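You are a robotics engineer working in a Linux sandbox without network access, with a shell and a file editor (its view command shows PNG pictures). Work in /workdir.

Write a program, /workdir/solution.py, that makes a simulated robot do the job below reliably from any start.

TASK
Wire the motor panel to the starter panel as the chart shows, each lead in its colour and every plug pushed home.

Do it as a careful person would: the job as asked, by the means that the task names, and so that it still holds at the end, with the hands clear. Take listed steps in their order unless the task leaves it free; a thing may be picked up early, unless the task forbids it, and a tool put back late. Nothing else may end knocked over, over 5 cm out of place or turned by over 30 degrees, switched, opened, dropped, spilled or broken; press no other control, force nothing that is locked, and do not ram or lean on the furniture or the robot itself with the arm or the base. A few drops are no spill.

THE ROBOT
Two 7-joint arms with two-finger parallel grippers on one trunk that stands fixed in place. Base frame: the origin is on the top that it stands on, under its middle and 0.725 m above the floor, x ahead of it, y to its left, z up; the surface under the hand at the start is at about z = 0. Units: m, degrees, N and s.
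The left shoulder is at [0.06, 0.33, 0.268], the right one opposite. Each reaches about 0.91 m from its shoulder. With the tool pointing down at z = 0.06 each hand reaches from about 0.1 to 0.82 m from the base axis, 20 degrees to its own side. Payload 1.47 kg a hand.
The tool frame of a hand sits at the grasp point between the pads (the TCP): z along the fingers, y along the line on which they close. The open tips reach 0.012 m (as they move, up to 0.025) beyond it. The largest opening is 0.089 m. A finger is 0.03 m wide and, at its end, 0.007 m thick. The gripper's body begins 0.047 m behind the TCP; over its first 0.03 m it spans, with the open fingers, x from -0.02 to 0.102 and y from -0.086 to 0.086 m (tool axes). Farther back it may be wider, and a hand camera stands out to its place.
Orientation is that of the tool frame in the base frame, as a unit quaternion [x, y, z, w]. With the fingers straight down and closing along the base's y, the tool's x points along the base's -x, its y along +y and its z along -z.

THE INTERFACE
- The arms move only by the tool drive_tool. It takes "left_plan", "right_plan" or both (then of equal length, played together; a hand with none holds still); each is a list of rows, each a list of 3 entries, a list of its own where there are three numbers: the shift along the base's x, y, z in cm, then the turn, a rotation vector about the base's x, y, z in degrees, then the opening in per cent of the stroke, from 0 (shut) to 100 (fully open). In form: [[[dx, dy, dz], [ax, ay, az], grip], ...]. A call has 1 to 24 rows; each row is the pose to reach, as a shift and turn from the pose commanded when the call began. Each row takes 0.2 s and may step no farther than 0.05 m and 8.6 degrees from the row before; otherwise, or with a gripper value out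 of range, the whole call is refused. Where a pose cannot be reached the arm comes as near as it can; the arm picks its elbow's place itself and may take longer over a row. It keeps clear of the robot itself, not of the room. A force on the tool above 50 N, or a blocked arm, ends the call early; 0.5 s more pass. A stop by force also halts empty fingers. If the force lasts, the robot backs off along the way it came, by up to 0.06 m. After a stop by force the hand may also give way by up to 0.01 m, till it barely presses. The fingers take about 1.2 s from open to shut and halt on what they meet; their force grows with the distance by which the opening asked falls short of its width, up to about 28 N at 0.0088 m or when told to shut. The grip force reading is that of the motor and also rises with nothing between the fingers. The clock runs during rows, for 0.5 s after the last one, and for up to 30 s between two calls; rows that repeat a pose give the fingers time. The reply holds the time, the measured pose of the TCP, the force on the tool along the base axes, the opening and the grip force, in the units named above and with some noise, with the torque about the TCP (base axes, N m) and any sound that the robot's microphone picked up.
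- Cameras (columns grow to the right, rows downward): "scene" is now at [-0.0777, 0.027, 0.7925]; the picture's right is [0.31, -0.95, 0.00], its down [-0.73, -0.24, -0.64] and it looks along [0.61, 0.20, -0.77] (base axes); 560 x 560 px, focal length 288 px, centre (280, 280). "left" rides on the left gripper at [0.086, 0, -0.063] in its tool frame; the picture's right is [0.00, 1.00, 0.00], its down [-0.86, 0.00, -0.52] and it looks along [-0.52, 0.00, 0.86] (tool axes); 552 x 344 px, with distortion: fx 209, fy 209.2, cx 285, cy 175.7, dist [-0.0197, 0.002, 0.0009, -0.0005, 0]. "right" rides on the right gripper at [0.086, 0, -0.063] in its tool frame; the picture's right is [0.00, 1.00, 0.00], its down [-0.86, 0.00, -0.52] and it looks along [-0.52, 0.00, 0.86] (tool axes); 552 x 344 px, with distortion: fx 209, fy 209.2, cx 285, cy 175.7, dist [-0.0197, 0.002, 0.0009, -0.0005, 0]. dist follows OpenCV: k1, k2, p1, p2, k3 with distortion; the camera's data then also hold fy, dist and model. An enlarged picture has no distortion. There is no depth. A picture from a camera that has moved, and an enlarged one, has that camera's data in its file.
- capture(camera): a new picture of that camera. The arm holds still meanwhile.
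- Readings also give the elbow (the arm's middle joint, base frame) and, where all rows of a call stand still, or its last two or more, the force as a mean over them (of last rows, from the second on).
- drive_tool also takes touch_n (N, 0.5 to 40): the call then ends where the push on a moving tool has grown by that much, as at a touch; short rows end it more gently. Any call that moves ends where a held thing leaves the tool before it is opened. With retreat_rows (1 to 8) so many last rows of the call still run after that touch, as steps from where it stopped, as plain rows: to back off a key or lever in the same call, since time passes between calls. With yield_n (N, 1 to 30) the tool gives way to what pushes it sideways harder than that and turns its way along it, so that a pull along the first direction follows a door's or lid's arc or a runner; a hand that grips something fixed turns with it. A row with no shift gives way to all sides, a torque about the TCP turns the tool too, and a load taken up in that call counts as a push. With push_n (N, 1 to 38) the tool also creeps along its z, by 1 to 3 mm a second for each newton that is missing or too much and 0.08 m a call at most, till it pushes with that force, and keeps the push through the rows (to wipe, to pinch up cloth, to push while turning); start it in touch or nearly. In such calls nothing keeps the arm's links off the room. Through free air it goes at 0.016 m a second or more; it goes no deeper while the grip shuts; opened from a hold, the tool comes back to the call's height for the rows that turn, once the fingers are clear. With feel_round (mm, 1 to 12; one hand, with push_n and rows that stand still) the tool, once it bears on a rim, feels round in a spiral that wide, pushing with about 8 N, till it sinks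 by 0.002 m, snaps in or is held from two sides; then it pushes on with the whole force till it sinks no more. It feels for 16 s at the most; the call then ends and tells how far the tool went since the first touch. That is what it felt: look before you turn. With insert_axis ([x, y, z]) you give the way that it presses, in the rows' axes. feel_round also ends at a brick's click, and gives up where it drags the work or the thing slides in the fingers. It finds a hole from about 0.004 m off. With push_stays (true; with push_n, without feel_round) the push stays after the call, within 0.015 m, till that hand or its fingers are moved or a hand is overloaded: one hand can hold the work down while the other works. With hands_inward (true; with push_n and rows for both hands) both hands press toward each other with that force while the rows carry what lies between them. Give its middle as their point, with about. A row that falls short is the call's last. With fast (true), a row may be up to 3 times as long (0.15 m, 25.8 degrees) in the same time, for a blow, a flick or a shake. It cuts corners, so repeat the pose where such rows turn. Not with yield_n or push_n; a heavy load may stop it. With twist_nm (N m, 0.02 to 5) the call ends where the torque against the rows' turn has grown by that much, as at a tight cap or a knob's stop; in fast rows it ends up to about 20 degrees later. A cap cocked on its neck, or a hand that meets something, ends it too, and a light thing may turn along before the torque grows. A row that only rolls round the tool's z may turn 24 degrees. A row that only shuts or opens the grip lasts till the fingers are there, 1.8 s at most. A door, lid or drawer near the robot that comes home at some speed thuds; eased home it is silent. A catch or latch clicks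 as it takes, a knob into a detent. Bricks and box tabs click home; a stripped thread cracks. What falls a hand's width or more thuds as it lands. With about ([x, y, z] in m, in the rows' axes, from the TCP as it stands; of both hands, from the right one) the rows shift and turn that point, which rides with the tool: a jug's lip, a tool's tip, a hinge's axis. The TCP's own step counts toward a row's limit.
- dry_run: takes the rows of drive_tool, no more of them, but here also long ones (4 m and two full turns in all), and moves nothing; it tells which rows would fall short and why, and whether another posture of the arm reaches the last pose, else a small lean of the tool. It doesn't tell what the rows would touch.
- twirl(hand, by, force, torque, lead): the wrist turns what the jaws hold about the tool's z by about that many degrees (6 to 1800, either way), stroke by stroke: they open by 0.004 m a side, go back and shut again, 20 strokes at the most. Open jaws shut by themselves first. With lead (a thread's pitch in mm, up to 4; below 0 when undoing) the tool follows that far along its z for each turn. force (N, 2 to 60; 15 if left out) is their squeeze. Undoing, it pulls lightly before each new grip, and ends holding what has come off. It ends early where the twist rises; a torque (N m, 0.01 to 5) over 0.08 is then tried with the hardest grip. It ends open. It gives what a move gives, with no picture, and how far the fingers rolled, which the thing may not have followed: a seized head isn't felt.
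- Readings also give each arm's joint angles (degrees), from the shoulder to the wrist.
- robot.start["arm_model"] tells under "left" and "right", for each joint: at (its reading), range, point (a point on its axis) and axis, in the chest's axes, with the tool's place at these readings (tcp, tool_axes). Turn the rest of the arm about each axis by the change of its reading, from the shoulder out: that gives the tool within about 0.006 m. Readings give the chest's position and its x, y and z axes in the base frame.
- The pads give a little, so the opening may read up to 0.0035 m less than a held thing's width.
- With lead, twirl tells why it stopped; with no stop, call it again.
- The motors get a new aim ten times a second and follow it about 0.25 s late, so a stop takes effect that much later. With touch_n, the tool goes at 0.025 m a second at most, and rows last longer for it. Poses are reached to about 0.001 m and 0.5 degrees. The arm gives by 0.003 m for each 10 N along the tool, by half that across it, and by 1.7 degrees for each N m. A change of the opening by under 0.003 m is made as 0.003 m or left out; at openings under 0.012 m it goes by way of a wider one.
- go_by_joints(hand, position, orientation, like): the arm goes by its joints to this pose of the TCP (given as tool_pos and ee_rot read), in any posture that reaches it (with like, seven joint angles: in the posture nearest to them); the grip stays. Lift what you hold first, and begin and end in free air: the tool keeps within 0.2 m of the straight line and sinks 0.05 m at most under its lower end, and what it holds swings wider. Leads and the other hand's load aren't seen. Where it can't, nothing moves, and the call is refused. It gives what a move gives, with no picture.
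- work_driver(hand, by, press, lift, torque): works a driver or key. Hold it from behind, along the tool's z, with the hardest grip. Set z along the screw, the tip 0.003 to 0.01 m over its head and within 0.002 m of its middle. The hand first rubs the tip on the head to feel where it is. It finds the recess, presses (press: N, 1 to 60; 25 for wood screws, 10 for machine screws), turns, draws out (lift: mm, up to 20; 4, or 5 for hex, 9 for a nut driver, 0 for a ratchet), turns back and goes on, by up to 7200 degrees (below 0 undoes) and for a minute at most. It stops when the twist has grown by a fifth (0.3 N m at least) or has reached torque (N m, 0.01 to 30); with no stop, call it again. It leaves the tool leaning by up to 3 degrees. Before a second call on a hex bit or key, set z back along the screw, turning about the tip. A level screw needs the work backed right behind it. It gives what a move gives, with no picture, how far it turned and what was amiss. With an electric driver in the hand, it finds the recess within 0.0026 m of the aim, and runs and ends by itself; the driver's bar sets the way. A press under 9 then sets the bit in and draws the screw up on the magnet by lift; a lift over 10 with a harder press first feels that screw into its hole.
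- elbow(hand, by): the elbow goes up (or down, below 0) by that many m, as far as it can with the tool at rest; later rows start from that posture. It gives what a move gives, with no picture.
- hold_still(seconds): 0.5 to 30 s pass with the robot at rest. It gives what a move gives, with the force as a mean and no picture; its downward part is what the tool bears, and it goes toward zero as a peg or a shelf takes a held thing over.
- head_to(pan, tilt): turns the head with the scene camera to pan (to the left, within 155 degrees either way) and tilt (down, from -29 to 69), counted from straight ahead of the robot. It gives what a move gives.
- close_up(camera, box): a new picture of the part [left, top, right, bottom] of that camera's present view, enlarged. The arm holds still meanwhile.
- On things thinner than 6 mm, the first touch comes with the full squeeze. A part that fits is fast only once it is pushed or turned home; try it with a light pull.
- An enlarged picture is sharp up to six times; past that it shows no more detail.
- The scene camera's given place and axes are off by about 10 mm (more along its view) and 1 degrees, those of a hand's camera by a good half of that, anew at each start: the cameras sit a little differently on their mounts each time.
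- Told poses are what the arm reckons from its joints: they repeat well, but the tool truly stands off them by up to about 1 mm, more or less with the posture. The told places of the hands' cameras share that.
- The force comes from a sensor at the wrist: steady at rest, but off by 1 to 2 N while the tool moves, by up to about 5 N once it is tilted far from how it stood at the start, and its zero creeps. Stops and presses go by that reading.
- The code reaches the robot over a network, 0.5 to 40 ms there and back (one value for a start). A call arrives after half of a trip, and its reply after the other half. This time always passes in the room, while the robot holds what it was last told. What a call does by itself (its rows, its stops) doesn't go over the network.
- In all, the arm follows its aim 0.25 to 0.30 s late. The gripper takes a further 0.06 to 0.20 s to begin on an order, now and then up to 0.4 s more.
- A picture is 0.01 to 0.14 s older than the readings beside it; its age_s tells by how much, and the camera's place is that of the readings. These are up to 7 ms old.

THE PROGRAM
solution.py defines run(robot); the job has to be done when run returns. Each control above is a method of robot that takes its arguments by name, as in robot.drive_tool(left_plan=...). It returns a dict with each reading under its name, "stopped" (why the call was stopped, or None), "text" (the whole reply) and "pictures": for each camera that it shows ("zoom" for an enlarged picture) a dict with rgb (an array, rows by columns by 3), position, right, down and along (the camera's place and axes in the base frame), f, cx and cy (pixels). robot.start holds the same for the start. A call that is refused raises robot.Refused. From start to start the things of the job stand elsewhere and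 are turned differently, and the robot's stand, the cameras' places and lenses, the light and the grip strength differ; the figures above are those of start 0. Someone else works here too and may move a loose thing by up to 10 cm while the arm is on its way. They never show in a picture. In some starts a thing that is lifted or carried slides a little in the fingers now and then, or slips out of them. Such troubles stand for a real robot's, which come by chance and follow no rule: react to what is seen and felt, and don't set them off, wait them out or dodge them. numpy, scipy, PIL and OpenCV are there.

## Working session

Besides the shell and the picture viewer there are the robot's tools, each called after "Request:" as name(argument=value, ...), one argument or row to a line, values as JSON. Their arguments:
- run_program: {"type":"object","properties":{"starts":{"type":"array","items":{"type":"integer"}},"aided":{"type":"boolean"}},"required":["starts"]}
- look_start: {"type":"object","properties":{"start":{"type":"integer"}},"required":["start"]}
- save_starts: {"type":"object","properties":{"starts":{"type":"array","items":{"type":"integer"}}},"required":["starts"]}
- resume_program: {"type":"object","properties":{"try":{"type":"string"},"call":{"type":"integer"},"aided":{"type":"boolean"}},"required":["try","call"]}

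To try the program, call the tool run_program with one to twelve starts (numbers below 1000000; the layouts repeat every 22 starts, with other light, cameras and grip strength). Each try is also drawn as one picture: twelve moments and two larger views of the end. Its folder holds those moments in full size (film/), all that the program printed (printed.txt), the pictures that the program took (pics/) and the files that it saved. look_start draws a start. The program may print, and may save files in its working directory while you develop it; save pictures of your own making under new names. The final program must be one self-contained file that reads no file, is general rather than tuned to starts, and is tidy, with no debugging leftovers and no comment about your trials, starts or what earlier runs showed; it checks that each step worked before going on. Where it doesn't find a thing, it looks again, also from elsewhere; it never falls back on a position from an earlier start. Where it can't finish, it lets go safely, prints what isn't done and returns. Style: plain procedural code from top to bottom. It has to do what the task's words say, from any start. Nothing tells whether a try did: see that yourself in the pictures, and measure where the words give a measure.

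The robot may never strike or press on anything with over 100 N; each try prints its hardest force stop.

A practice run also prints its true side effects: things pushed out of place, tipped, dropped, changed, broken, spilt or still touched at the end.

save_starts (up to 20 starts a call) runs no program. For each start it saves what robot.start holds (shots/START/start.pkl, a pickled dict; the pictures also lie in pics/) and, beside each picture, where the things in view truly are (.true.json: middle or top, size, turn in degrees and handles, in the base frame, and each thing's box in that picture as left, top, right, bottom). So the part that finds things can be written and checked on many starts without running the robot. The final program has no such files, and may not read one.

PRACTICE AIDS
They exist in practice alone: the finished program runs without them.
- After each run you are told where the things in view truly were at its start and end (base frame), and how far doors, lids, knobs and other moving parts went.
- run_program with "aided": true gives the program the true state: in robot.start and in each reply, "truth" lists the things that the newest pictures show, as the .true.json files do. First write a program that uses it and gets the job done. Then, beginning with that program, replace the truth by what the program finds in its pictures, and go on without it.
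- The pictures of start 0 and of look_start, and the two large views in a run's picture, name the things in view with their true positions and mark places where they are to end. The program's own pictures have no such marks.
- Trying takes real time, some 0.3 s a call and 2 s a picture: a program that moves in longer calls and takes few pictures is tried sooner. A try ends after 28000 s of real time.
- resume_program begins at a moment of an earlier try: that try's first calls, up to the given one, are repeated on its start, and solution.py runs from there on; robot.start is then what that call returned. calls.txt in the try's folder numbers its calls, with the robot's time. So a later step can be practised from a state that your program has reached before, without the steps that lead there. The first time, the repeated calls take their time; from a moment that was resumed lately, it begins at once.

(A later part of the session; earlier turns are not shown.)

```bash
cd /workdir && sed -n 1,420p solution_v6.py
```

```text
"""Wires the motor panel to the starter panel as the chart shows.

The left hand measures the sockets, reads the chart and then wires one lead at a time: it takes a plug, lets the lead
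hang, lays its other end out on a free strip of table and plugs the first into the starter panel. The other end then
goes into the motor panel. A plug counts as home once it has been heard to snap.
"""
from itertools import combinations, product

import cv2
import numpy as np
from scipy import ndimage
from scipy.optimize import least_squares, linear_sum_assignment
from scipy.spatial.transform import Rotation as Rot

UP = np.array([0.0, 0.0, 1.0])
FAR_AWAY = np.array([9.0, 9.0, 0.0])

# The leads' colours in print, as shares of the paper's red, green and blue.
INKS = {'brown': (0.57, 0.42, 0.35), 'black': (0.31, 0.31, 0.33), 'grey': (0.72, 0.75, 0.79), 'red': (0.92, 0.31, 0.31),
        'yellow': (1.0, 0.92, 0.2), 'blue': (0.27, 0.48, 0.94), 'green': (0.27, 0.72, 0.36)}
COLOURS = list(INKS)

# The panels, nearest first; the height and spacing of their sockets, and the size of a panel's box.
PANELS = ('motor', 'starter')
SOCKET_Z, PITCH = 0.05, 0.034
PANEL_HALF, PANEL_DEPTH, PANEL_TOP = 0.127, 0.062, 0.112

# A plug, measured along its axis from its middle toward the pin.
PIN_TIP, BODY_FRONT, BODY_REAR, PLUG_REAR = 0.0285, 0.012, -0.0205, -0.0285
PLUG_WIDTH, PLUG_Z = 0.0124, 0.0062
EVERY_YAW = range(0, 360, 10)

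# A cord is followed in steps; so many of them lead from a plug to its middle.
CORD_STEP, HALF_CORD = 0.0075, 25

# The left arm and its hand.
SHOULDER = np.array([0.06, 0.33, 0.268])
POSTURE = [5, 0, 0, 110, 35, 70, 80]
CAMERA_IN_TOOL = np.array([0.086, 0, -0.063])
FINGER_TIP = 0.0257
OPEN, AJAR, NARROW, SHUT = 100, 24, 20, 0

# The work: how far behind its middle a plug is gripped, the height of the hand that carries it, the room that the
# fingers need beside a wired cord, and how far out from the panels the strip of table lies that no wired cord covers.
GRIP_BACK, CARRY_Z, ROOM, STRIP = 0.011, 0.145, 0.04, 0.225

# The height of the hand at which a lead that is held by a plug hangs clear of the others, and where its other plug
# then comes to lie, seen from the hand, if the cord bends left (1) or right (-1).
HANG_Z, LANDS_AT = 0.495, {1: (-0.02, 0.037, 0), -1: (0.02, 0.07, 0)}

# How far out from a panel the fingers hold a plug: with its pin just clear, half in and home, and by its neck.
BEFORE_SOCKET, HALF_HOME, HOME, BY_NECK = 0.0455, 0.03, 0.025, 0.059

# The steps of a push, and about how far the arm gives for each newton.
PUSHES, GIVE = (10, 16, 20, 23, 26, 29), 0.00035

# How many steps of work are tried before giving up.
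MOST_STEPS = 70


# ---------------------------------------------------------------- cameras

def unit(v):
    return np.asarray(v, float) / np.linalg.norm(v)


def camera(pic, mount):
    """A picture's camera, corrected by the mount's error (turn and shift in the camera's own axes)."""
    told = np.array([pic['right'], pic['down'], pic['along']], float)
    return {'axes': Rot.from_rotvec(mount[:3]).as_matrix() @ told,
            'at': np.array(pic['position'], float) + mount[3:] @ told,
            'K': np.array([[pic['f'], 0, pic['cx']], [0, pic.get('fy', pic['f']), pic['cy']], [0, 0, 1.0]]),
            'dist': np.array(pic.get('dist', np.zeros(5)), float),
            'rgb': pic['rgb']}


def project(cam, points):
    q = (np.asarray(points, float) - cam['at']) @ cam['axes'].T
    depth = np.maximum(q[..., 2], 1e-4)
    x, y = np.clip(q[..., 0] / depth, -3, 3), np.clip(q[..., 1] / depth, -3, 3)
    k1, k2, p1, p2, k3 = cam['dist']
    r2 = x * x + y * y
    radial = 1 + r2 * (k1 + r2 * (k2 + r2 * k3))
    u = x * radial + 2 * p1 * x * y + p2 * (r2 + 2 * x * x)
    v = y * radial + 2 * p2 * x * y + p1 * (r2 + 2 * y * y)
    K = cam['K']
    return np.stack([K[0, 0] * u + K[0, 2], K[1, 1] * v + K[1, 2]], -1)


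def on_plane(cam, pixels, point, normal):
    """Where the rays through these pixels meet a plane."""
    flat = cv2.undistortPoints(np.reshape(pixels, (-1, 1, 2)).astype(float), cam['K'], cam['dist']).reshape(-1, 2)
    rays = np.c_[flat, np.ones(len(flat))] @ cam['axes']
    hits = cam['at'] + rays * (np.dot(point - cam['at'], normal) / (rays @ normal))[:, None]
    return hits.reshape(np.shape(pixels)[:-1] + (3,))


def grid(corner, across, down, width, height):
    """Points of a plane, one for each pixel of a picture of that plane."""
    return corner + np.arange(width)[None, :, None] * across + np.arange(height)[:, None, None] * down


def sample(cam, points, image=None):
    """The picture (or an image of its size) at these points, and which of them are in view."""
    image = cam['rgb'] if image is None else image
    uv = project(cam, points).astype(np.float32)
    seen = (uv >= 0).all(-1) & (uv[..., 0] <= image.shape[1] - 1) & (uv[..., 1] <= image.shape[0] - 1)
    return cv2.remap(image.astype(np.float32), uv[..., 0], uv[..., 1], cv2.INTER_LINEAR,
                     borderMode=cv2.BORDER_REPLICATE), seen


# ---------------------------------------------------------------- panels and chart

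def find_socket_rows(cam):
    """Rows of seven evenly spaced round sockets, as points at the sockets' height."""
    red = cv2.GaussianBlur(cam['rgb'][..., 0], (0, 0), 0.8)
    plate = cv2.morphologyEx(red, cv2.MORPH_CLOSE, np.ones((19, 19), np.uint8))
    spots = []
    for level in (0.5, 0.6, 0.7):
        for rim in cv2.findContours(np.uint8(red < level * plate), cv2.RETR_LIST, cv2.CHAIN_APPROX_NONE)[0]:
            area = cv2.contourArea(rim)
            if len(rim) < 12 or not 30 < area < 500:
                continue
            middle, (a, b), _ = cv2.fitEllipse(rim)
            if min(a, b) > 0.45 * max(a, b) and abs(area / (np.pi * a * b / 4) - 1) < 0.06:
                spot = on_plane(cam, np.array(middle), SOCKET_Z * UP, UP)
                if all(np.linalg.norm(spot - other) > 0.01 for other in spots):
                    spots.append(spot)
    spots, rows = np.reshape(spots, (-1, 3)), []
    for first, last in product(spots, spots):
        faces_camera = np.cross(last - first, cam['at'] - first)[2] > 0
        if faces_camera and abs(np.linalg.norm(last - first) - 6 * PITCH) < 0.025:
            row = np.linspace(first, last, 7)
            miss = np.linalg.norm(row[:, None] - spots, axis=2).min(1)
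            if (miss < 0.004).sum() >= 6:
                rows.append((np.minimum(miss, 0.01).sum(), row))
    kept = []
    for _, row in sorted(rows, key=lambda item: item[0]):
        if all(np.linalg.norm(row[3] - other[3]) > 6 * PITCH for other in kept):
            kept.append(row)
    return sorted(kept, key=lambda row: row[3, 0])


def panel_axes(panel):
    """Unit vectors along a panel's row of sockets and out of its face; a panel is (x, y, z, yaw, pitch)."""
    along = np.array([np.cos(panel[3]), np.sin(panel[3]), 0])
    return along, np.cross(UP, along)


def panel_sockets(panel):
    return panel[:3] + np.arange(-3, 4)[:, None] * panel[4] * panel_axes(panel)[0]


def socket_pixel(cam, guess, along):
    """The pixel of a socket's middle, from a circle fitted to its rim; None unless the whole rim shows."""
    step, half = 0.00025, 80
    corner = guess - half * step * (along + UP)
    patch, seen = sample(cam, grid(corner, step * along, step * UP, 2 * half + 1, 2 * half + 1))
    red = cv2.GaussianBlur(patch[..., 0], (0, 0), 1.5)
    disc = cv2.circle(np.zeros((81, 81), np.float32), (40, 40), 38, 1.0, -1)
    match = cv2.matchTemplate(-red, disc, cv2.TM_CCOEFF_NORMED)
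    middle = np.array(cv2.minMaxLoc(match)[3], float) + 40
    turn = np.linspace(0, 2 * np.pi, 48, endpoint=False)
    spokes, radii = np.c_[np.cos(turn), np.sin(turn)], np.arange(26, 53.0)
    for _ in range(2):
        at = (middle + spokes[:, None] * radii[None, :, None]).astype(np.float32)
        lines = cv2.remap(red, at[..., 0], at[..., 1], cv2.INTER_LINEAR, borderMode=cv2.BORDER_REPLICATE)
        inner, outer = np.median(lines[:, :3]), np.median(lines[:, -5:])
        if outer < 1.4 * inner + 5:
            return None
        rim = radii[0] + np.clip((outer - lines - 0.2 * (outer - inner)) / (0.6 * (outer - inner)), 0, 1).sum(1)
        model = np.c_[spokes, np.ones(48), np.cos(2 * turn), np.sin(2 * turn)]
        fit = np.linalg.lstsq(model, rim, rcond=None)[0]
        middle = middle + fit[:2]
    inside = cv2.circle(np.zeros(seen.shape, np.uint8), tuple(int(v) for v in middle), 48, 1, -1) > 0
    if np.std(rim - model @ fit) > 1.5 or abs(fit[2] - 39) > 6 or not seen[inside].all():
        return None
    return project(cam, guess + (middle[0] - half) * step * along + (middle[1] - half) * step * UP)


def calibrate(pics, panels, mount):
    """Fits the hand camera's mount and both panels to the sockets seen from several sides.

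    Also returns how many sockets were seen, and the fit's median miss in pixels."""
    for _ in range(3):
        sights = []
        for pic in pics:
            cam, found = camera(pic, mount), {}
            for n, panel in enumerate(panels):
                along, out = panel_axes(panel)
                for k, guess in enumerate(panel_sockets(panel)):
                    if np.linalg.norm(guess - cam['at']) < 0.42 and unit(cam['at'] - guess) @ out > 0.5:
                        pixel = socket_pixel(cam, guess, along)
                        if pixel is not None:
                            found[7 * n + k] = pixel
            if len(found) >= 3:
                sights.append((pic, list(found), np.array(list(found.values()))))

        def misses(x):
            sockets = np.vstack([panel_sockets(x[6:11]), panel_sockets(x[11:16])])
            slack = x[16:].reshape(-1, 6)
            parts = [(project(camera(pic, x[:6] + own), sockets[which]) - pixels).ravel() / 0.15
                     for (pic, which, pixels), own in zip(sights, slack)]
            return np.concatenate(parts + [x[:3] / 0.012, x[3:6] / 0.006, slack[:, :3].ravel() / 0.0008,
                                           slack[:, 3:].ravel() / 0.0003, (x[[8, 13]] - SOCKET_Z) / 0.002])

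        fit = least_squares(misses, np.r_[mount, panels[0], panels[1], np.zeros(6 * len(sights))],
                            loss='soft_l1', f_scale=2, x_scale=0.001)
        mount, panels = fit.x[:6], [fit.x[6:11], fit.x[11:16]]
    count = sum(len(which) for _, which, _ in sights)
    return mount, panels, count, 0.15 * np.median(np.abs(fit.fun[:2 * count])) if count else np.inf


# ---------------------------------------------------------------- leads on the table

def ramp(value, low, high):
    return np.clip((value - low) / (high - low), 0, 1)


def panel_corners(panel, margin=0.0):
    along, out = panel_axes(panel)
    foot = panel[:3] * [1, 1, 0]
    return np.array([foot + a * (PANEL_HALF + margin) * along + b * out + c * UP for a in (-1, 1)
                     for b in (margin, -PANEL_DEPTH - margin) for c in (0, PANEL_TOP + margin)])


def colour_shares(ratio):
    """For colours given as ratios to a neutral ground's: how much each belongs to each of the leads' colours."""
    red, green, blue = np.moveaxis(ratio, -1, 0)
    hue = np.degrees(np.arctan2(np.sqrt(3) * (green - blue), 2 * red - green - blue))
    spread, light = np.ptp(ratio, axis=-1), np.log(ratio.mean(-1))
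    fullness = spread / ratio.max(-1)
    vivid = ramp(spread, 0.25, 0.5)
    return {'red': vivid * ((hue > -25) & (hue <= 8)),
            'brown': ramp(spread, 0.13, 0.26) * ((hue > 8) & (hue <= 34)),
            'yellow': vivid * ((hue > 34) & (hue <= 80)),
            'green': ramp(spread, 0.2, 0.4) * ((hue > 80) & (hue <= 170)),
            'blue': vivid * ramp(fullness, 0.15, 0.25) * ((hue > -170) & (hue <= -100)),
            'grey': (1 - ramp(fullness, 0.18, 0.26)) * ramp(light + np.clip(blue - red, -0.1, 0.1), 0.17, 0.32),
            'black': (1 - ramp(spread, 0.13, 0.22)) * ramp(2 * np.clip(np.log(blue / red), 0, 0.1) - light, 0.2, 0.5)}


def table_view(cam, panels, middle, half_x, half_y, step):
    """The level plane round a point seen from straight above, with a map of each lead colour.

    Its columns run along +x and its rows along -y. Colours are judged against the bare table round them."""
    corner = np.add(middle, [-half_x, half_y, 0])
    width, height = int(2 * half_x / step), int(2 * half_y / step)
    points = grid(corner, np.array([step, 0, 0]), np.array([0, -step, 0]), width, height)
    rgb, seen = sample(cam, points)
    hidden = np.zeros(cam['rgb'].shape[:2], np.uint8)
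    for panel in panels:
        cv2.fillConvexPoly(hidden, cv2.convexHull(project(cam, panel_corners(panel, 0.003)).astype(np.int32)), 1)
    seen &= (sample(cam, points, hidden)[0] == 0) & (np.linalg.norm((points - SHOULDER)[..., :2], axis=2) > 0.085)
    logs = np.log(cv2.GaussianBlur(rgb, (0, 0), 0.0005 / step) + 6)
    if seen.sum() < 500:
        seen[:] = False
        tint = np.zeros_like(logs)
    else:
        cast = logs - logs.mean(2, keepdims=True)
        bare = seen & (np.linalg.norm(cast - np.median(cast[seen], 0), axis=2) < 0.14)
        bare = cv2.erode(bare.astype(np.uint8), np.ones((3, 3), np.uint8)) > 0
        nearest = ndimage.distance_transform_edt(~bare, return_distances=False, return_indices=True)
        shrink = step / 0.002
        small = cv2.resize(rgb[tuple(nearest)], None, fx=shrink, fy=shrink, interpolation=cv2.INTER_AREA)
        ground = cv2.GaussianBlur(cv2.medianBlur(small.astype(np.uint8), 31).astype(np.float32), (0, 0), 1.5)
        tint = logs - np.log(cv2.resize(ground, rgb.shape[1::-1], interpolation=cv2.INTER_LINEAR) + 6)
    maps = {name: (share * seen).astype(np.float32) for name, share in colour_shares(np.exp(tint)).items()}
    solid = sum(maps.values()) - maps['black'] * ramp(tint.mean(2), -0.9, -0.6)
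    return {'corner': corner, 'step': step, 'from': cam['at'], 'seen': seen,
            'light': tint.mean(2) * seen, 'maps': maps, 'solid': np.minimum(solid, 1)}


def plug_axes(yaw):
    """Unit vectors toward a plug's pin and across it; at yaw 0 the pin points along -y."""
    return np.array([[np.sin(yaw), -np.cos(yaw), 0.0], [np.cos(yaw), np.sin(yaw), 0.0]])


def view_at(view, image, points):
    """An image of a table view, read at these points; zero outside it."""
    pixels = ((np.asarray(points)[..., :2] - view['corner'][:2]) * [1, -1] / view['step']).astype(np.float32)
    values = cv2.remap(image.astype(np.float32, copy=False), pixels.reshape(-1, 1, 2), None, cv2.INTER_LINEAR)
    return values.reshape(pixels.shape[:-1])


def plug_parts():
    """The corners of a plug's cord, neck, body, pin and top face: along its axis, across it and upward."""
    turn = np.radians(np.arange(0, 360, 30))
    ring = np.c_[np.cos(turn), np.sin(turn)]
    corners = [(a * u, b * v) for u, v in ((1, 0.68), (0.68, 1)) for a in (-1, 1) for b in (-1, 1)]
    square = np.array(corners) * PLUG_WIDTH / 2
    return [np.array([(along, *point) for along, section in sections for point in section]) for sections in (
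        ((PLUG_REAR - 0.018, 0.0022 * ring), (PLUG_REAR, 0.0022 * ring)),
        ((PLUG_REAR, 0.0043 * ring), (BODY_REAR, 0.0043 * ring)),
        ((BODY_REAR, 0.75 * square), (BODY_REAR + 0.002, square), (BODY_FRONT, square)),
        ((BODY_FRONT, 0.002 * ring), (PIN_TIP, 0.0018 * ring)),
        ((BODY_REAR + 0.002, square[5::2]), (BODY_FRONT, square[5::2])))]


def plug_picture(view, at, yaw, parts, shades):
    """How a plug would look in a table view if it lay there, with its parts in these shades."""
    half, eye = int(0.052 / view['step']), view['from'] - at
    axes = np.array([*plug_axes(yaw), UP])
    canvas = np.zeros((4 * half + 2, 4 * half + 2), np.float32)
    for n in (0, 1, 2, 3, 4) if eye @ axes[0] > 0 else (3, 2, 1, 0, 4):
        corners = parts[n] @ axes
        flat = eye[:2] + (corners - eye)[:, :2] * eye[2] / (eye[2] - corners[:, 2:])
        pixels = 2 * (half + 0.25 + flat * [1, -1] / view['step'])
        cv2.fillConvexPoly(canvas, cv2.convexHull(np.int32(16 * pixels)), shades[n], shift=4)
    return cv2.resize(canvas, None, fx=0.5, fy=0.5, interpolation=cv2.INTER_AREA)


def detail(image, step):
    """An image without its grain and without its broad shading."""
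    return cv2.GaussianBlur(image, (0, 0), 0.0007 / step) - cv2.GaussianBlur(image, (0, 0), 0.007 / step)


def has_cord(view, plug):
    """How clearly a cord runs on behind a plug."""
    rear = plug['at'] + PLUG_REAR * plug_axes(plug['yaw'])[0]
    rays = [rear - np.outer([0.018, 0.024, 0.03], plug_axes(plug['yaw'] + turn)[0])
            for turn in np.linspace(-0.5, 0.5, 17)]
    return view_at(view, view['maps'][plug['colour']], np.array(rays)).mean(1).max()


def find_plugs(view, colour, yaws=EVERY_YAW):
    """The plugs of one colour in a table view, best first; a score near 1 is a full match."""
    maps, step, parts = view['maps'], view['step'], plug_parts()
    if colour == 'black':
        others = np.minimum(sum(maps[name] for name in COLOURS if name not in ('black', 'grey')), 1)
        image, shades = np.clip(-view['light'], -0.5, 1) * (1 - others), (0.8, 0.6, 0.9, -0.5, 0.3)
    elif colour == 'grey':
        image, shades = maps[colour], (1, 1, 0.6, 0.8, 1)
    else:
        image, shades = maps[colour] - 0.5 * maps['grey'], (1, 1, 1, -0.4, 1)
    reach = int(0.018 / step)
    border = int(0.052 / step) + reach
    image = np.pad(detail(image.astype(np.float32), step), border)
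    thick, plugs = cv2.GaussianBlur(maps[colour], (0, 0), 0.004 / step), []
    for _ in range(6):
        _, most, _, (column, row) = cv2.minMaxLoc(thick)
        if most < 0.45:
            break
        cv2.circle(thick, (column, row), int(0.014 / step), 0, -1)
        patch = image[row:row + 2 * border + 1, column:column + 2 * border + 1]
        spot = view['corner'] + np.array([column, -row, 0]) * step

        def match(yaw):
            picture = plug_picture(view, spot, np.radians(yaw), parts, shades)
            pattern = detail(picture, step)
            _, fit, _, place = cv2.minMaxLoc(cv2.matchTemplate(patch, pattern, cv2.TM_CCORR) / np.linalg.norm(pattern))
            return fit, yaw, place, pattern, picture

        coarse, sightings = max(map(match, yaws), key=lambda fit: fit[0])[1], []
        for way in (coarse, coarse + 180) if yaws is EVERY_YAW else (coarse,):
            _, yaw, (left, top), pattern, picture = max(map(match, way + np.arange(-6, 7, 1.5)), key=lambda fit: fit[0])
            near = cv2.GaussianBlur(np.abs(picture), (0, 0), 0.002 / step) > 0.01
            seen = patch[top:top + len(pattern), left:left + len(pattern)][near]
            sightings.append({'colour': colour, 'at': spot + np.array([left - reach, reach - top, 0]) * step,
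                              'yaw': (np.radians(yaw) + np.pi) % (2 * np.pi) - np.pi,
                              'score': seen @ unit(pattern[near]) / (np.linalg.norm(seen) + 1e-6)})
        plugs.append(max(sightings, key=lambda plug: plug['score'] + 0.2 * has_cord(view, plug)))
    return distinct(plugs)


def distinct(plugs):
    """The plugs, best first, without second sightings of the same one."""
    kept = []
    for plug in sorted(plugs, key=lambda plug: -plug['score']):
        offsets = [np.abs(plug_axes(other['yaw']) @ (plug['at'] - other['at'])) for other in kept]
        if not any((offset < [0.04, 0.011]).all() for offset in offsets):
            kept.append(plug)
    return kept


def views_at(views, images, points):
    """Images of several table views, each point read in the nearest view that shows it."""
    nearness = [view_at(view, view['seen'], points) / np.linalg.norm(points - view['from'], axis=-1) for view in views]
    return np.choose(np.argmax(nearness, 0), [view_at(view, image, points) for view, image in zip(views, images)])


def follow_cord(views, plug):
    """Points along a plug's cord to a little beyond its middle, with its heading and how clearly it shows at each."""
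    ridges = [np.minimum(detail(view['maps'][plug['colour']], view['step']), 0.6) / 0.6 for view in views]
    paths = np.array([[plug['at'] + PLUG_REAR * plug_axes(plug['yaw'])[0]]])
    headings, merit = np.array([[plug['yaw'] + np.pi / 2]]), np.zeros(1)
    for n in range(HALF_CORD + 7):
        turns = np.radians([-24, -15, -8, -3, 0, 3, 8, 15, 24]) * (2.5 if n < 2 else 1)
        heading = (headings[:, -1:] + turns).ravel()
        parent = np.arange(len(heading)) // len(turns)
        step = CORD_STEP * np.c_[np.cos(heading), np.sin(heading), 0 * heading]
        ahead = paths[parent, -1] + step
        shows = views_at(views, ridges, np.array([ahead, ahead - step / 2])).mean(0)
        merit = (merit[:, None] - 2 * turns ** 2).ravel() + shows
        order = np.argsort(-merit)
        cells = np.round(np.c_[ahead[:, :2] / 0.0015, heading / 0.1])[order]
        kept = order[np.sort(np.unique(cells, axis=0, return_index=True)[1])[:200]]
        paths = np.concatenate([paths[parent[kept]], ahead[kept, None]], 1)
        headings, merit = np.c_[headings[parent[kept]], heading[kept]], merit[kept]
    return {'cord': paths[0], 'headings': headings[0], 'shows': np.clip(views_at(views, ridges, paths[0]), 0, 1)}


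def lies_under(views, plug, other):
    """Whether the cord of another lead's plug runs over this plug's cord."""
    own, top = (ndimage.zoom(each['cord'][:HALF_CORD + 2], (4, 1), order=1) for each in (plug, other))
    crossing = own[np.linalg.norm(own[:, None] - top, axis=2).min(1) < 0.002]
    if len(crossing) == 0:
        return False
    below, above = (views_at(views, [view['maps'][each['colour']] for view in views], crossing)
                    for each in (plug, other))
    return bool(np.any(above - below > 0.4))


# ---------------------------------------------------------------- the chart

def on_white(image, width, height):
    """Print as it would look on evenly lit white paper; the window has to be larger than the print's strokes."""
    smooth = cv2.GaussianBlur(image.astype(np.float32), (0, 0), 0.6)
    return smooth / (cv2.morphologyEx(smooth, cv2.MORPH_CLOSE, np.ones((height, width), np.uint8)) + 1)
```

```bash
cd /workdir && sed -n 420,840p solution_v6.py
```

```text
def find_bars(cam):
    """The long bars in a picture from top to bottom, each as the pixels of its left and right end."""
    ink, up, bars = on_white(cam['rgb'], 1, 31).min(2), unit(cam['axes'][:2] @ UP), []
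    for level in (0.74, 0.66, 0.82, 0.58):
        mask = cv2.morphologyEx(np.uint8(ink < level), cv2.MORPH_CLOSE, np.ones((1, 7), np.uint8))
        for rim in cv2.findContours(mask, cv2.RETR_LIST, cv2.CHAIN_APPROX_NONE)[0]:
            thick, long = sorted(cv2.minAreaRect(rim)[1])
            if long > 60 and 7 < long / max(thick, 1) < 20 and cv2.contourArea(rim) > 0.75 * thick * long:
                points = rim[:, 0].astype(np.float32)
                line = cv2.fitLine(points, cv2.DIST_L2, 0, 0.01, 0.01).ravel()
                way, offsets = line[:2] * np.sign(line[:2] @ [-up[1], up[0]]), points - line[2:]
                reach = offsets[np.abs(offsets @ [-way[1], way[0]]) < 1.5] @ way
                if all(np.linalg.norm(line[2:] - bar.mean(0)) > thick for bar in bars):
                    bars.append(line[2:] + np.outer([reach.min(), reach.max()], way))
    return np.float32(sorted(bars, key=lambda bar: -bar.mean(0) @ up))


def chart_sheet(cam):
    """The chart seen square on, as seven rows with a colour bar in the middle of each; None if it does not show."""
    bars, rows = find_bars(cam), np.float32([[(200, 30 + 60 * row), (600, 30 + 60 * row)] for row in range(7)])
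    fits = []
    for top, bottom in combinations(bars, 2):
        warp = cv2.getPerspectiveTransform(np.vstack([top, bottom]), np.vstack(rows[[0, 6]]))
        misses = np.abs(cv2.perspectiveTransform(bars, warp) - rows[:, None]).max((2, 3)).min(1)
        fits.append(((misses < 9).sum(), warp))
    count, warp = max(fits, key=lambda fit: fit[0], default=(0, None))
    return cv2.warpPerspective(cam['rgb'], warp, (800, 420), borderMode=cv2.BORDER_REPLICATE) if count >= 5 else None


def glyph(patch):
    """The print in a patch, cut to its bounds and brought to a standard size, for comparing by dot product."""
    dark = 1 - on_white(patch, 17, 17).max(2)
    count, labels, stats, _ = cv2.connectedComponentsWithStats(np.uint8(dark > 0.5 * dark.max()))
    tall = [k for k in range(1, count) if 0.3 < stats[k, cv2.CC_STAT_HEIGHT] / len(dark) < 0.97]
    if not tall:
        return np.zeros(40 * 24)
    left, top, width, height = cv2.boundingRect(np.uint8(np.isin(labels, tall)))
    shape = cv2.resize(dark[top:top + height, left:left + width], (40, 24), interpolation=cv2.INTER_AREA)
    shape = cv2.GaussianBlur(shape, (0, 0), 1.2)
    return unit(shape.ravel() - shape.mean())


def socket_labels(cam, panel):
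    """The labels printed above a panel's sockets."""
    along, step = panel_axes(panel)[0], 0.0004
    return [glyph(sample(cam, grid(socket + 0.0165 * along + 0.0375 * UP, -step * along, -step * UP, 83, 66))[0])
            for socket in panel_sockets(panel)]


def read_chart(cam, labels):
    """For each colour the numbers of its two sockets (0 to 6 on one panel, 7 to 13 on the other); None if unclear."""
    sheet = chart_sheet(cam)
    if sheet is None:
        return None
    inks = np.median(on_white(sheet, 1, 61).reshape(7, 60, 800, 3)[:, 22:38, np.r_[210:280, 520:590]], (1, 2))
    unlike = np.linalg.norm(inks[:, None] - list(INKS.values()), axis=2)
    rows, colours = linear_sum_assignment(unlike)
    entries = [glyph(row[:, left:left + 132]) for row in np.split(sheet, 7) for left in (60, 608)]
    likeness = np.array(entries) @ np.transpose(labels)
    cells, sockets = linear_sum_assignment(-likeness)
    pairs = np.sort(sockets.reshape(7, 2))
    if unlike[rows, colours].max() > 0.45 or likeness[cells, sockets].min() < 0.6 or (pairs // 7 != [0, 1]).any():
        return None
    return {COLOURS[colour]: tuple(pair.tolist()) for colour, pair in zip(colours, pairs)}


# ---------------------------------------------------------------- moving the left hand

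def attitude(angles):
    """The tool pointing down with its camera toward +y, leant toward -y (pitch) and +x (roll), then turned (yaw)."""
    yaw, pitch, roll = angles
    upright = Rot.from_matrix([[0, 1, 0], [1, 0, 0], [0, 0, -1]])
    return Rot.from_euler('xyz', [-pitch, -roll, yaw], degrees=True) * upright


def tool_at(job):
    return np.array(job['now']['left_tool_pos'])


def force_on_tool(job):
    return np.array(job['now']['left_contact_force'])


def listen(job, reply):
    """Keeps the sounds that came with a call: a plug snaps as it goes home and pops as it comes out."""
    job['sounds'] |= {sound for sound in ('snap', 'pop') if sound in str(reply.get('heard'))}


def note(job, reply):
    """Keeps a call's readings and sounds."""
    job['now'] = reply
    listen(job, reply)


def heard(job, sound):
    """Whether a sound has come since it was last asked about."""
    came = sound in job['sounds']
    job['sounds'].discard(sound)
    return came


def drive(job, rows, **options):
    """Plays rows on the left arm; tells whether they ran to their end."""
    try:
        note(job, job['robot'].drive_tool(left_plan=rows, **options))
    except job['robot'].Refused:
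        return False
    return not job['now']['stopped']


def nudge(job, shift, count, **options):
    """Shifts the commanded pose a little and holds it for so many rows."""
    return drive(job, [[(100 * np.array(shift)).tolist(), [0, 0, 0], job['opening']]] * count, **options)


def set_opening(job, opening):
    job['opening'] = opening
    nudge(job, (0, 0, 0), 1)


def rows_to(job, points, angles, shares):
    """Rows for these shares of the way to the last point; points before it bend the way toward them."""
    back, rows = Rot.from_quat(job['now']['left_ee_rot']).inv(), []
    for share in shares:
        shifts = np.vstack([tool_at(job), points]) - tool_at(job)
        while len(shifts) > 1:
            shifts = shifts[:-1] + share * np.diff(shifts, axis=0)
        turn = attitude(job['angles'] + share * np.subtract(angles, job['angles'])) * back
        rows.append([(100 * shifts[0]).tolist(), turn.as_rotvec(degrees=True).tolist(), job['opening']])
    return rows


def read_angles(job, yaw_near):
    """The tool's yaw, pitch and roll, with the yaw counted within half a turn of the given one."""
    turn = Rot.from_quat(job['now']['left_ee_rot']) * attitude((0, 0, 0)).inv()
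    pitch, roll, yaw = turn.as_euler('xyz', degrees=True) * [-1, -1, 1]
    return np.array([yaw_near + (yaw - yaw_near + 180) % 360 - 180, pitch, roll])


def move(job, position, angles=None, opening=None, **options):
    """Moves the tool in a straight line; tells whether it arrived."""
    angles = job['angles'] if angles is None else np.array(angles, float)
    job['opening'] = job['opening'] if opening is None else opening
    share = 0
    while share < 1:
        job['angles'] = read_angles(job, job['angles'][0])
        count = int(max(np.linalg.norm(position - tool_at(job)) / 0.04, np.abs(angles - job['angles']).sum() / 7.5)) + 1
        shares = np.arange(1, min(count, 22) + 1) / count
        share, aim = shares[-1], job['angles'] + shares[-1] * (angles - job['angles'])
        arrived = drive(job, rows_to(job, position, angles, shares), **options)
        job['angles'] = read_angles(job, (aim[0] + job['angles'][0]) / 2)
        if not arrived or np.abs(job['angles'] - aim).max() > 4:
            return False
    job['angles'] = angles
    return np.linalg.norm(tool_at(job) - position) < 0.005


def glide(job, points, angles):
    """Moves the tool along a curve so gently that a hanging lead does not swing; tells whether it arrived."""
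    job['angles'] = read_angles(job, job['angles'][0])
    rows = rows_to(job, points, angles, (1 - np.cos(np.linspace(0, np.pi, 25)[1:])) / 2)
    steps = np.linalg.norm(np.diff([row[:2] for row in rows], axis=0), axis=2).max(0)
    if steps[0] > 4.9 or steps[1] > 8.4:
        return move(job, points[-1], angles)
    arrived = drive(job, rows)
    job['angles'] = read_angles(job, (angles[0] + job['angles'][0]) / 2)
    return arrived and np.linalg.norm(tool_at(job) - points[-1]) < 0.02


def go_by_joints(job, position, angles):
    """Takes the empty hand to a pose with the arm in its usual posture, unless that is refused."""
    try:
        note(job, job['robot'].go_by_joints(hand='left', position=list(position),
                                            orientation=attitude(angles).as_quat().tolist(), like=POSTURE))
    except job['robot'].Refused:
        return
    job['angles'] = np.array(angles, float)


def look(job, box=None):
    """A picture of the left hand's camera, whole or a part of it enlarged."""
    reply = job['robot'].close_up(camera='left', box=list(box)) if box else job['robot'].capture(camera='left')
    listen(job, reply)
    return reply['pictures']['zoom' if box else 'left']


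def aim_camera(job, target, angles, distance, below):
    """Moves the camera to where it sees a point from that far, so many degrees below the picture's middle."""
    slant = np.radians(31 + below)
    seen_at = CAMERA_IN_TOOL + distance * np.array([-np.sin(slant), 0, np.cos(slant)])
    return move(job, target - attitude(angles).apply(seen_at), angles)


def in_reach(position, turn):
    """Whether the wrist is neither too near the shoulder nor too far from it, with the tool in this pose."""
    axis = turn.apply(UP)
    arm = position - 0.247 * axis - SHOULDER
    return 0.156 < np.linalg.norm(arm - 0.076 * unit(arm - (arm @ axis) * axis)) < 0.64


def least_lean(position, yaw=0, pitch=0):
    """The angles that reach a point with the tool leaning least toward +x."""
    turn = np.radians(yaw)
    choices = [(yaw, pitch + lean * np.sin(turn), lean * np.cos(turn)) for lean in range(0, 60, 5)]
    return next((angles for angles in choices if in_reach(position + [0.01, 0, 0.01], attitude(angles))), choices[-1])


def reach_to(job, position, yaw):
    """Moves the tool to a point, as upright as the arm allows; tells whether it arrived."""
    return move(job, position, least_lean(position, yaw))


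# ---------------------------------------------------------------- getting ready

def park_right_hand(robot):
    shift = np.array([0.48, -0.14, 0.48]) - robot.start['right_tool_pos']
    count = min(int(np.linalg.norm(shift) / 0.04) + 1, 24)
    robot.drive_tool(right_plan=[[(100 * shift * k / count).tolist(), [0, 0, 0], OPEN] for k in range(1, count + 1)])


def find_panels(job):
    """Looks for the two rows of sockets; tells whether they were found."""
    go_by_joints(job, [0.5, 0.21, 0.25], (0, 35, 0))
    for x, y, pitch, distance in ((0.5, 0.07, 35, 0.32), (0.5, 0.07, 45, 0.29),
                                  (0.44, 0.1, 35, 0.36), (0.56, 0.04, 35, 0.36)):
        aim_camera(job, np.array([x, y, SOCKET_Z]), (0, pitch, 0), distance, -15)
        rows = find_socket_rows(camera(look(job), job['mount']))
        if len(rows) == 2:
            spans = [row[6] - row[0] for row in rows]
            job['panels'] = [np.r_[row[3], np.arctan2(span[1], span[0]), np.linalg.norm(span) / 6]
                             for row, span in zip(rows, spans)]
            return True
    return False


def measure_panels(job):
    """Measures the sockets' places from several sides and notes their labels; tells whether the sights agree."""
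    pics, fronts = [], {}
    for extra in (0, 0.03):
        for n, yaw, pitch, below in ((0, 0, 50, -20), (0, -28, 30, -10), (0, 0, 5, 8),
                                     (1, 0, 5, 8), (1, 28, 30, -10), (1, 0, 50, -20)):
            aim_camera(job, job['panels'][n][:3], (yaw, pitch, 0), 0.22 + extra, below)
            pics.append(look(job))
            if pitch == 50:
                fronts[n] = look(job, (145, 20, 425, 196))
        job['mount'], job['panels'], count, error = calibrate(pics, job['panels'], job['mount'])
        if count >= 35 and error < 0.25:
            job['sockets'] = np.vstack([panel_sockets(panel) for panel in job['panels']])
            job['strip'] = job['sockets'][:, 1].mean() + STRIP
            job['labels'] = [label for n, panel in enumerate(job['panels'])
                             for label in socket_labels(camera(fronts[n], job['mount']), panel)]
            return True
    return False


def read_wiring(job):
    """Reads the chart behind the panels, and works out the line that each cord will take once it is wired."""
    for yaw, pitch, distance, half in ((10, 59, 0.43, 150), (30, 59, 0.43, 150),
                                       (20, 45, 0.43, 150), (5, 65, 0.5, 200)):
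        aim_camera(job, job['panels'][1][:3] + [0.07, -0.25, 0.165], (yaw, pitch, 0), distance, -8)
        box = (285 - half, round(146 - 0.63 * half), 285 + half, round(146 + 0.63 * half))
        job['wiring'] = read_chart(camera(look(job, box), job['mount']), job['labels'])
        if job['wiring']:
            job['arcs'] = {colour: cord_arc(*job['sockets'][list(pair)]) for colour, pair in job['wiring'].items()}
            return True
    return False


def cord_arc(first, second):
    """The outline, seen from above and in mm, of a lead that hangs between two sockets."""
    half, turn = (second - first) / 2, np.linspace(0, np.pi, 20)[:, None]
    bulge = (0.042 + np.sin(turn) * (0.245 - 1.03 * np.linalg.norm(half))) * unit(np.cross(UP, half))
    return np.float32(1000 * np.vstack([second, first + half + np.cos(turn) * half + bulge, first])[:, :2])


# ---------------------------------------------------------------- what lies where

def empty_sockets(job, colour):
    return [n for n in job['wiring'][colour] if n not in job['seated']]


def open_leads(job):
    return [colour for colour in COLOURS if empty_sockets(job, colour)]


def look_down(job, place, pitch, box):
    """The hand's camera, taken to this place and looking down; an arm that has wound itself up is unwound first."""
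    angles = least_lean(place - attitude((0, pitch, 10)).apply(CAMERA_IN_TOOL), 0, pitch)
    position = place - attitude(angles).apply(CAMERA_IN_TOOL)
    if abs(job['now']['left_joint angles'][2]) > 60 or not move(job, position, angles, OPEN):
        free = np.array([np.clip(tool_at(job)[0], 0.4, 0.6), 0.25, 0.33])
        move(job, free, opening=OPEN)
        go_by_joints(job, free, (0, 0, 0))
        move(job, position, angles)
    return camera(look(job, box), job['mount'])


def view_table(job, x, out, z):
    """A view of the table from above x, so far out from the panels and so high."""
    y = job['sockets'][:, 1].mean() + out
    cam = look_down(job, np.array([x, y, z]), -16, (105, 0, 465, 224))
    middle = [x + z * cam['axes'][2, 0] / 2, y - 0.01, PLUG_Z]
    return table_view(cam, job['panels'], middle, 0.6 * z, 0.53 * z, 0.0026 * z)


def in_socket(job, view, plug):
    """Whether a plug in a table view is one that sits in a socket, and is only seen against the table."""
    eye, seated = view['from'], job['sockets'][list(job['wiring'][plug['colour']])] + [0, 0.025, 0]
    behind = eye + (seated - eye) * eye[2] / (eye[2] - SOCKET_Z)
    return in_footprint(behind, plug['at'], 0, 0.08, 0.034)


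def survey(job, colours, places, at_least):
    """Looks at the table from these places till loose plugs of these leads are found; returns the views and plugs."""
    views, found = [], {colour: [] for colour in colours}
    for place in places:
        views.append(view_table(job, *place))
        for colour in colours:
            seen = [plug for plug in find_plugs(views[-1], colour)
                    if plug['score'] > 0.5 and not in_socket(job, views[-1], plug)]
            found[colour] = distinct(found[colour] + seen)[:len(empty_sockets(job, colour))]
        if len(views) >= at_least and all(plugs and plugs[0]['score'] > 0.7 for plugs in found.values()):
            break
    plugs = [dict(plug, **follow_cord(views, plug)) for plugs in found.values() for plug in plugs]
    return views, [plug for plug in plugs if plug['shows'][:HALF_CORD].mean() > 0.35 or plug['score'] > 0.8]


# ---------------------------------------------------------------- what to do next

def grip_point(plug):
    return plug['at'] - GRIP_BACK * plug_axes(plug['yaw'])[0]


def handedness(plug):
    """A cord keeps its bend: 1 if it turns left on its way from this plug, -1 if it turns right."""
    return 1 if plug['headings'][HALF_CORD] > plug['headings'][0] else -1


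def outline(plugs):
    """Points along these plugs and their halves of the cords; a first point far away keeps it from being empty."""
    points = [FAR_AWAY]
    for plug in plugs:
        points.extend(plug['at'] + np.outer(np.linspace(PLUG_REAR, PIN_TIP, 9), plug_axes(plug['yaw'])[0]))
        points.extend(plug['cord'][:HALF_CORD + 1])
    return np.array(points)


def in_footprint(points, middle, yaw, length, width):
    """Whether any of these points lies in a box round a point of the table."""
    return bool((np.abs((points - middle) @ plug_axes(yaw).T) < [length / 2, width / 2]).all(1).any())


def room(job, point):
    """How far a point lies outside the arcs of the wired leads."""
    arcs = [arc for colour, arc in job['arcs'].items() if not empty_sockets(job, colour)]
    return min((-cv2.pointPolygonTest(arc, (1000 * point[:2]).tolist(), True) / 1000 for arc in arcs), default=1)


def clutter(views, plug):
    """How much lies where the fingers come down beside a plug, on its one side and on its other."""
    sides = np.outer([-1, 1], np.linspace(0.0105, 0.02, 6)).ravel()
    points = grip_point(plug) + np.array(list(product(np.linspace(-0.016, 0.016, 17), sides))) @ plug_axes(plug['yaw'])
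    return views_at(views, [view['solid'] for view in views], points).reshape(17, 2, 6).mean((0, 2))


def hits_panel(panel, points):
    along, out = ((points - panel[:3]) @ np.transpose(panel_axes(panel))).T
    outside = np.max([np.abs(along) - PANEL_HALF, out, -out - PANEL_DEPTH, points[:, 2] - PANEL_TOP], axis=0)
    return outside.min() < 0.004


def grip_pose(job, point, yaw, pitches=(0,)):
    """The hand's place and angles with its fingertips on a point of the table; None if it cannot get there."""
    hand = [*product(np.linspace(-0.03, 0.04, 5), np.linspace(-0.066, 0.066, 7), (-0.047, -0.085)),
            *product((0.07, 0.102), (-0.025, 0.025), (-0.047,)), *product((-0.02, 0.02), (-0.03, 0.03), (0,)),
            *((0.056 * np.cos(turn), 0.056 * np.sin(turn), -0.079) for turn in np.radians(range(0, 360, 10)))]
    for pitch in pitches:
        angles = ((np.degrees(yaw) + 265) % 360 - 265, pitch, 0)
        turn = attitude(angles)
        position = point * [1, 1, 0] - turn.apply([0.011 * np.sign(pitch), 0, FINGER_TIP])
        body = position + turn.apply(hand)
        if (all(in_reach(position - back * turn.apply(UP), turn) for back in (0, 0.12)) and body[:, 2].min() > 0.006
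                and not any(hits_panel(panel, body) for panel in job['panels'])):
            return position, angles
    return None


def common_trouble(job, point):
    """What counts against a grip at a point: wired cords close by, and grips that failed there."""
    failures = sum(np.linalg.norm(point - miss) < 0.012 for miss in job['misses'])
    return 12 * ramp(ROOM - room(job, point), 0, 0.02) + 3 * failures


def plug_trouble(job, views, plugs, plug):
    """How hard a plug is to take: 0 if it lies free."""
    point = grip_point(plug)
    if grip_pose(job, point, plug['yaw']) is None:
        return 50
    bodies = [outline([other])[1:8] for other in plugs if other is not plug]
    crowded = any(in_footprint(body, point, plug['yaw'], 0.04, 0.049) for body in bodies)
    doubt = ramp(-plug['score'], -0.74, -0.62)
    return common_trouble(job, point) + 10 * clutter(views, plug).mean() + 6 * crowded + 12 * doubt


def pinches(job, others, plug):
    """Places on a plug's cord where it could be pinched, each with how hard that is; the cord's middle is best."""
    for n in range(7, HALF_CORD + 3, 2):
        point = plug['cord'][[n - 2, n, n, n + 2]].mean(0)
        yaw = plug['headings'][n - 1:n + 3].mean() + handedness(plug) * np.pi / 2
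        pose = grip_pose(job, point, yaw, sorted(range(-50, 51, 5), key=abs))
        if pose and room(job, point) > 0.012 and plug['shows'][n - 1:n + 2].mean() > 0.4:
            crowded = 8 * in_footprint(others, point, yaw, 0.036, 0.025)
            crowded += 2 * in_footprint(others, point, yaw, 0.04, 0.04)
            awkward = 2 * np.log1p(abs(n - HALF_CORD) / 4) + abs(pose[1][1]) / 20
            awkward += 3 * ramp(point[1] - job['strip'], 0.11, 0.16)
            yield common_trouble(job, point) + crowded + awkward, n, {'point': point, 'pose': pose}


def tow_length(steps):
```

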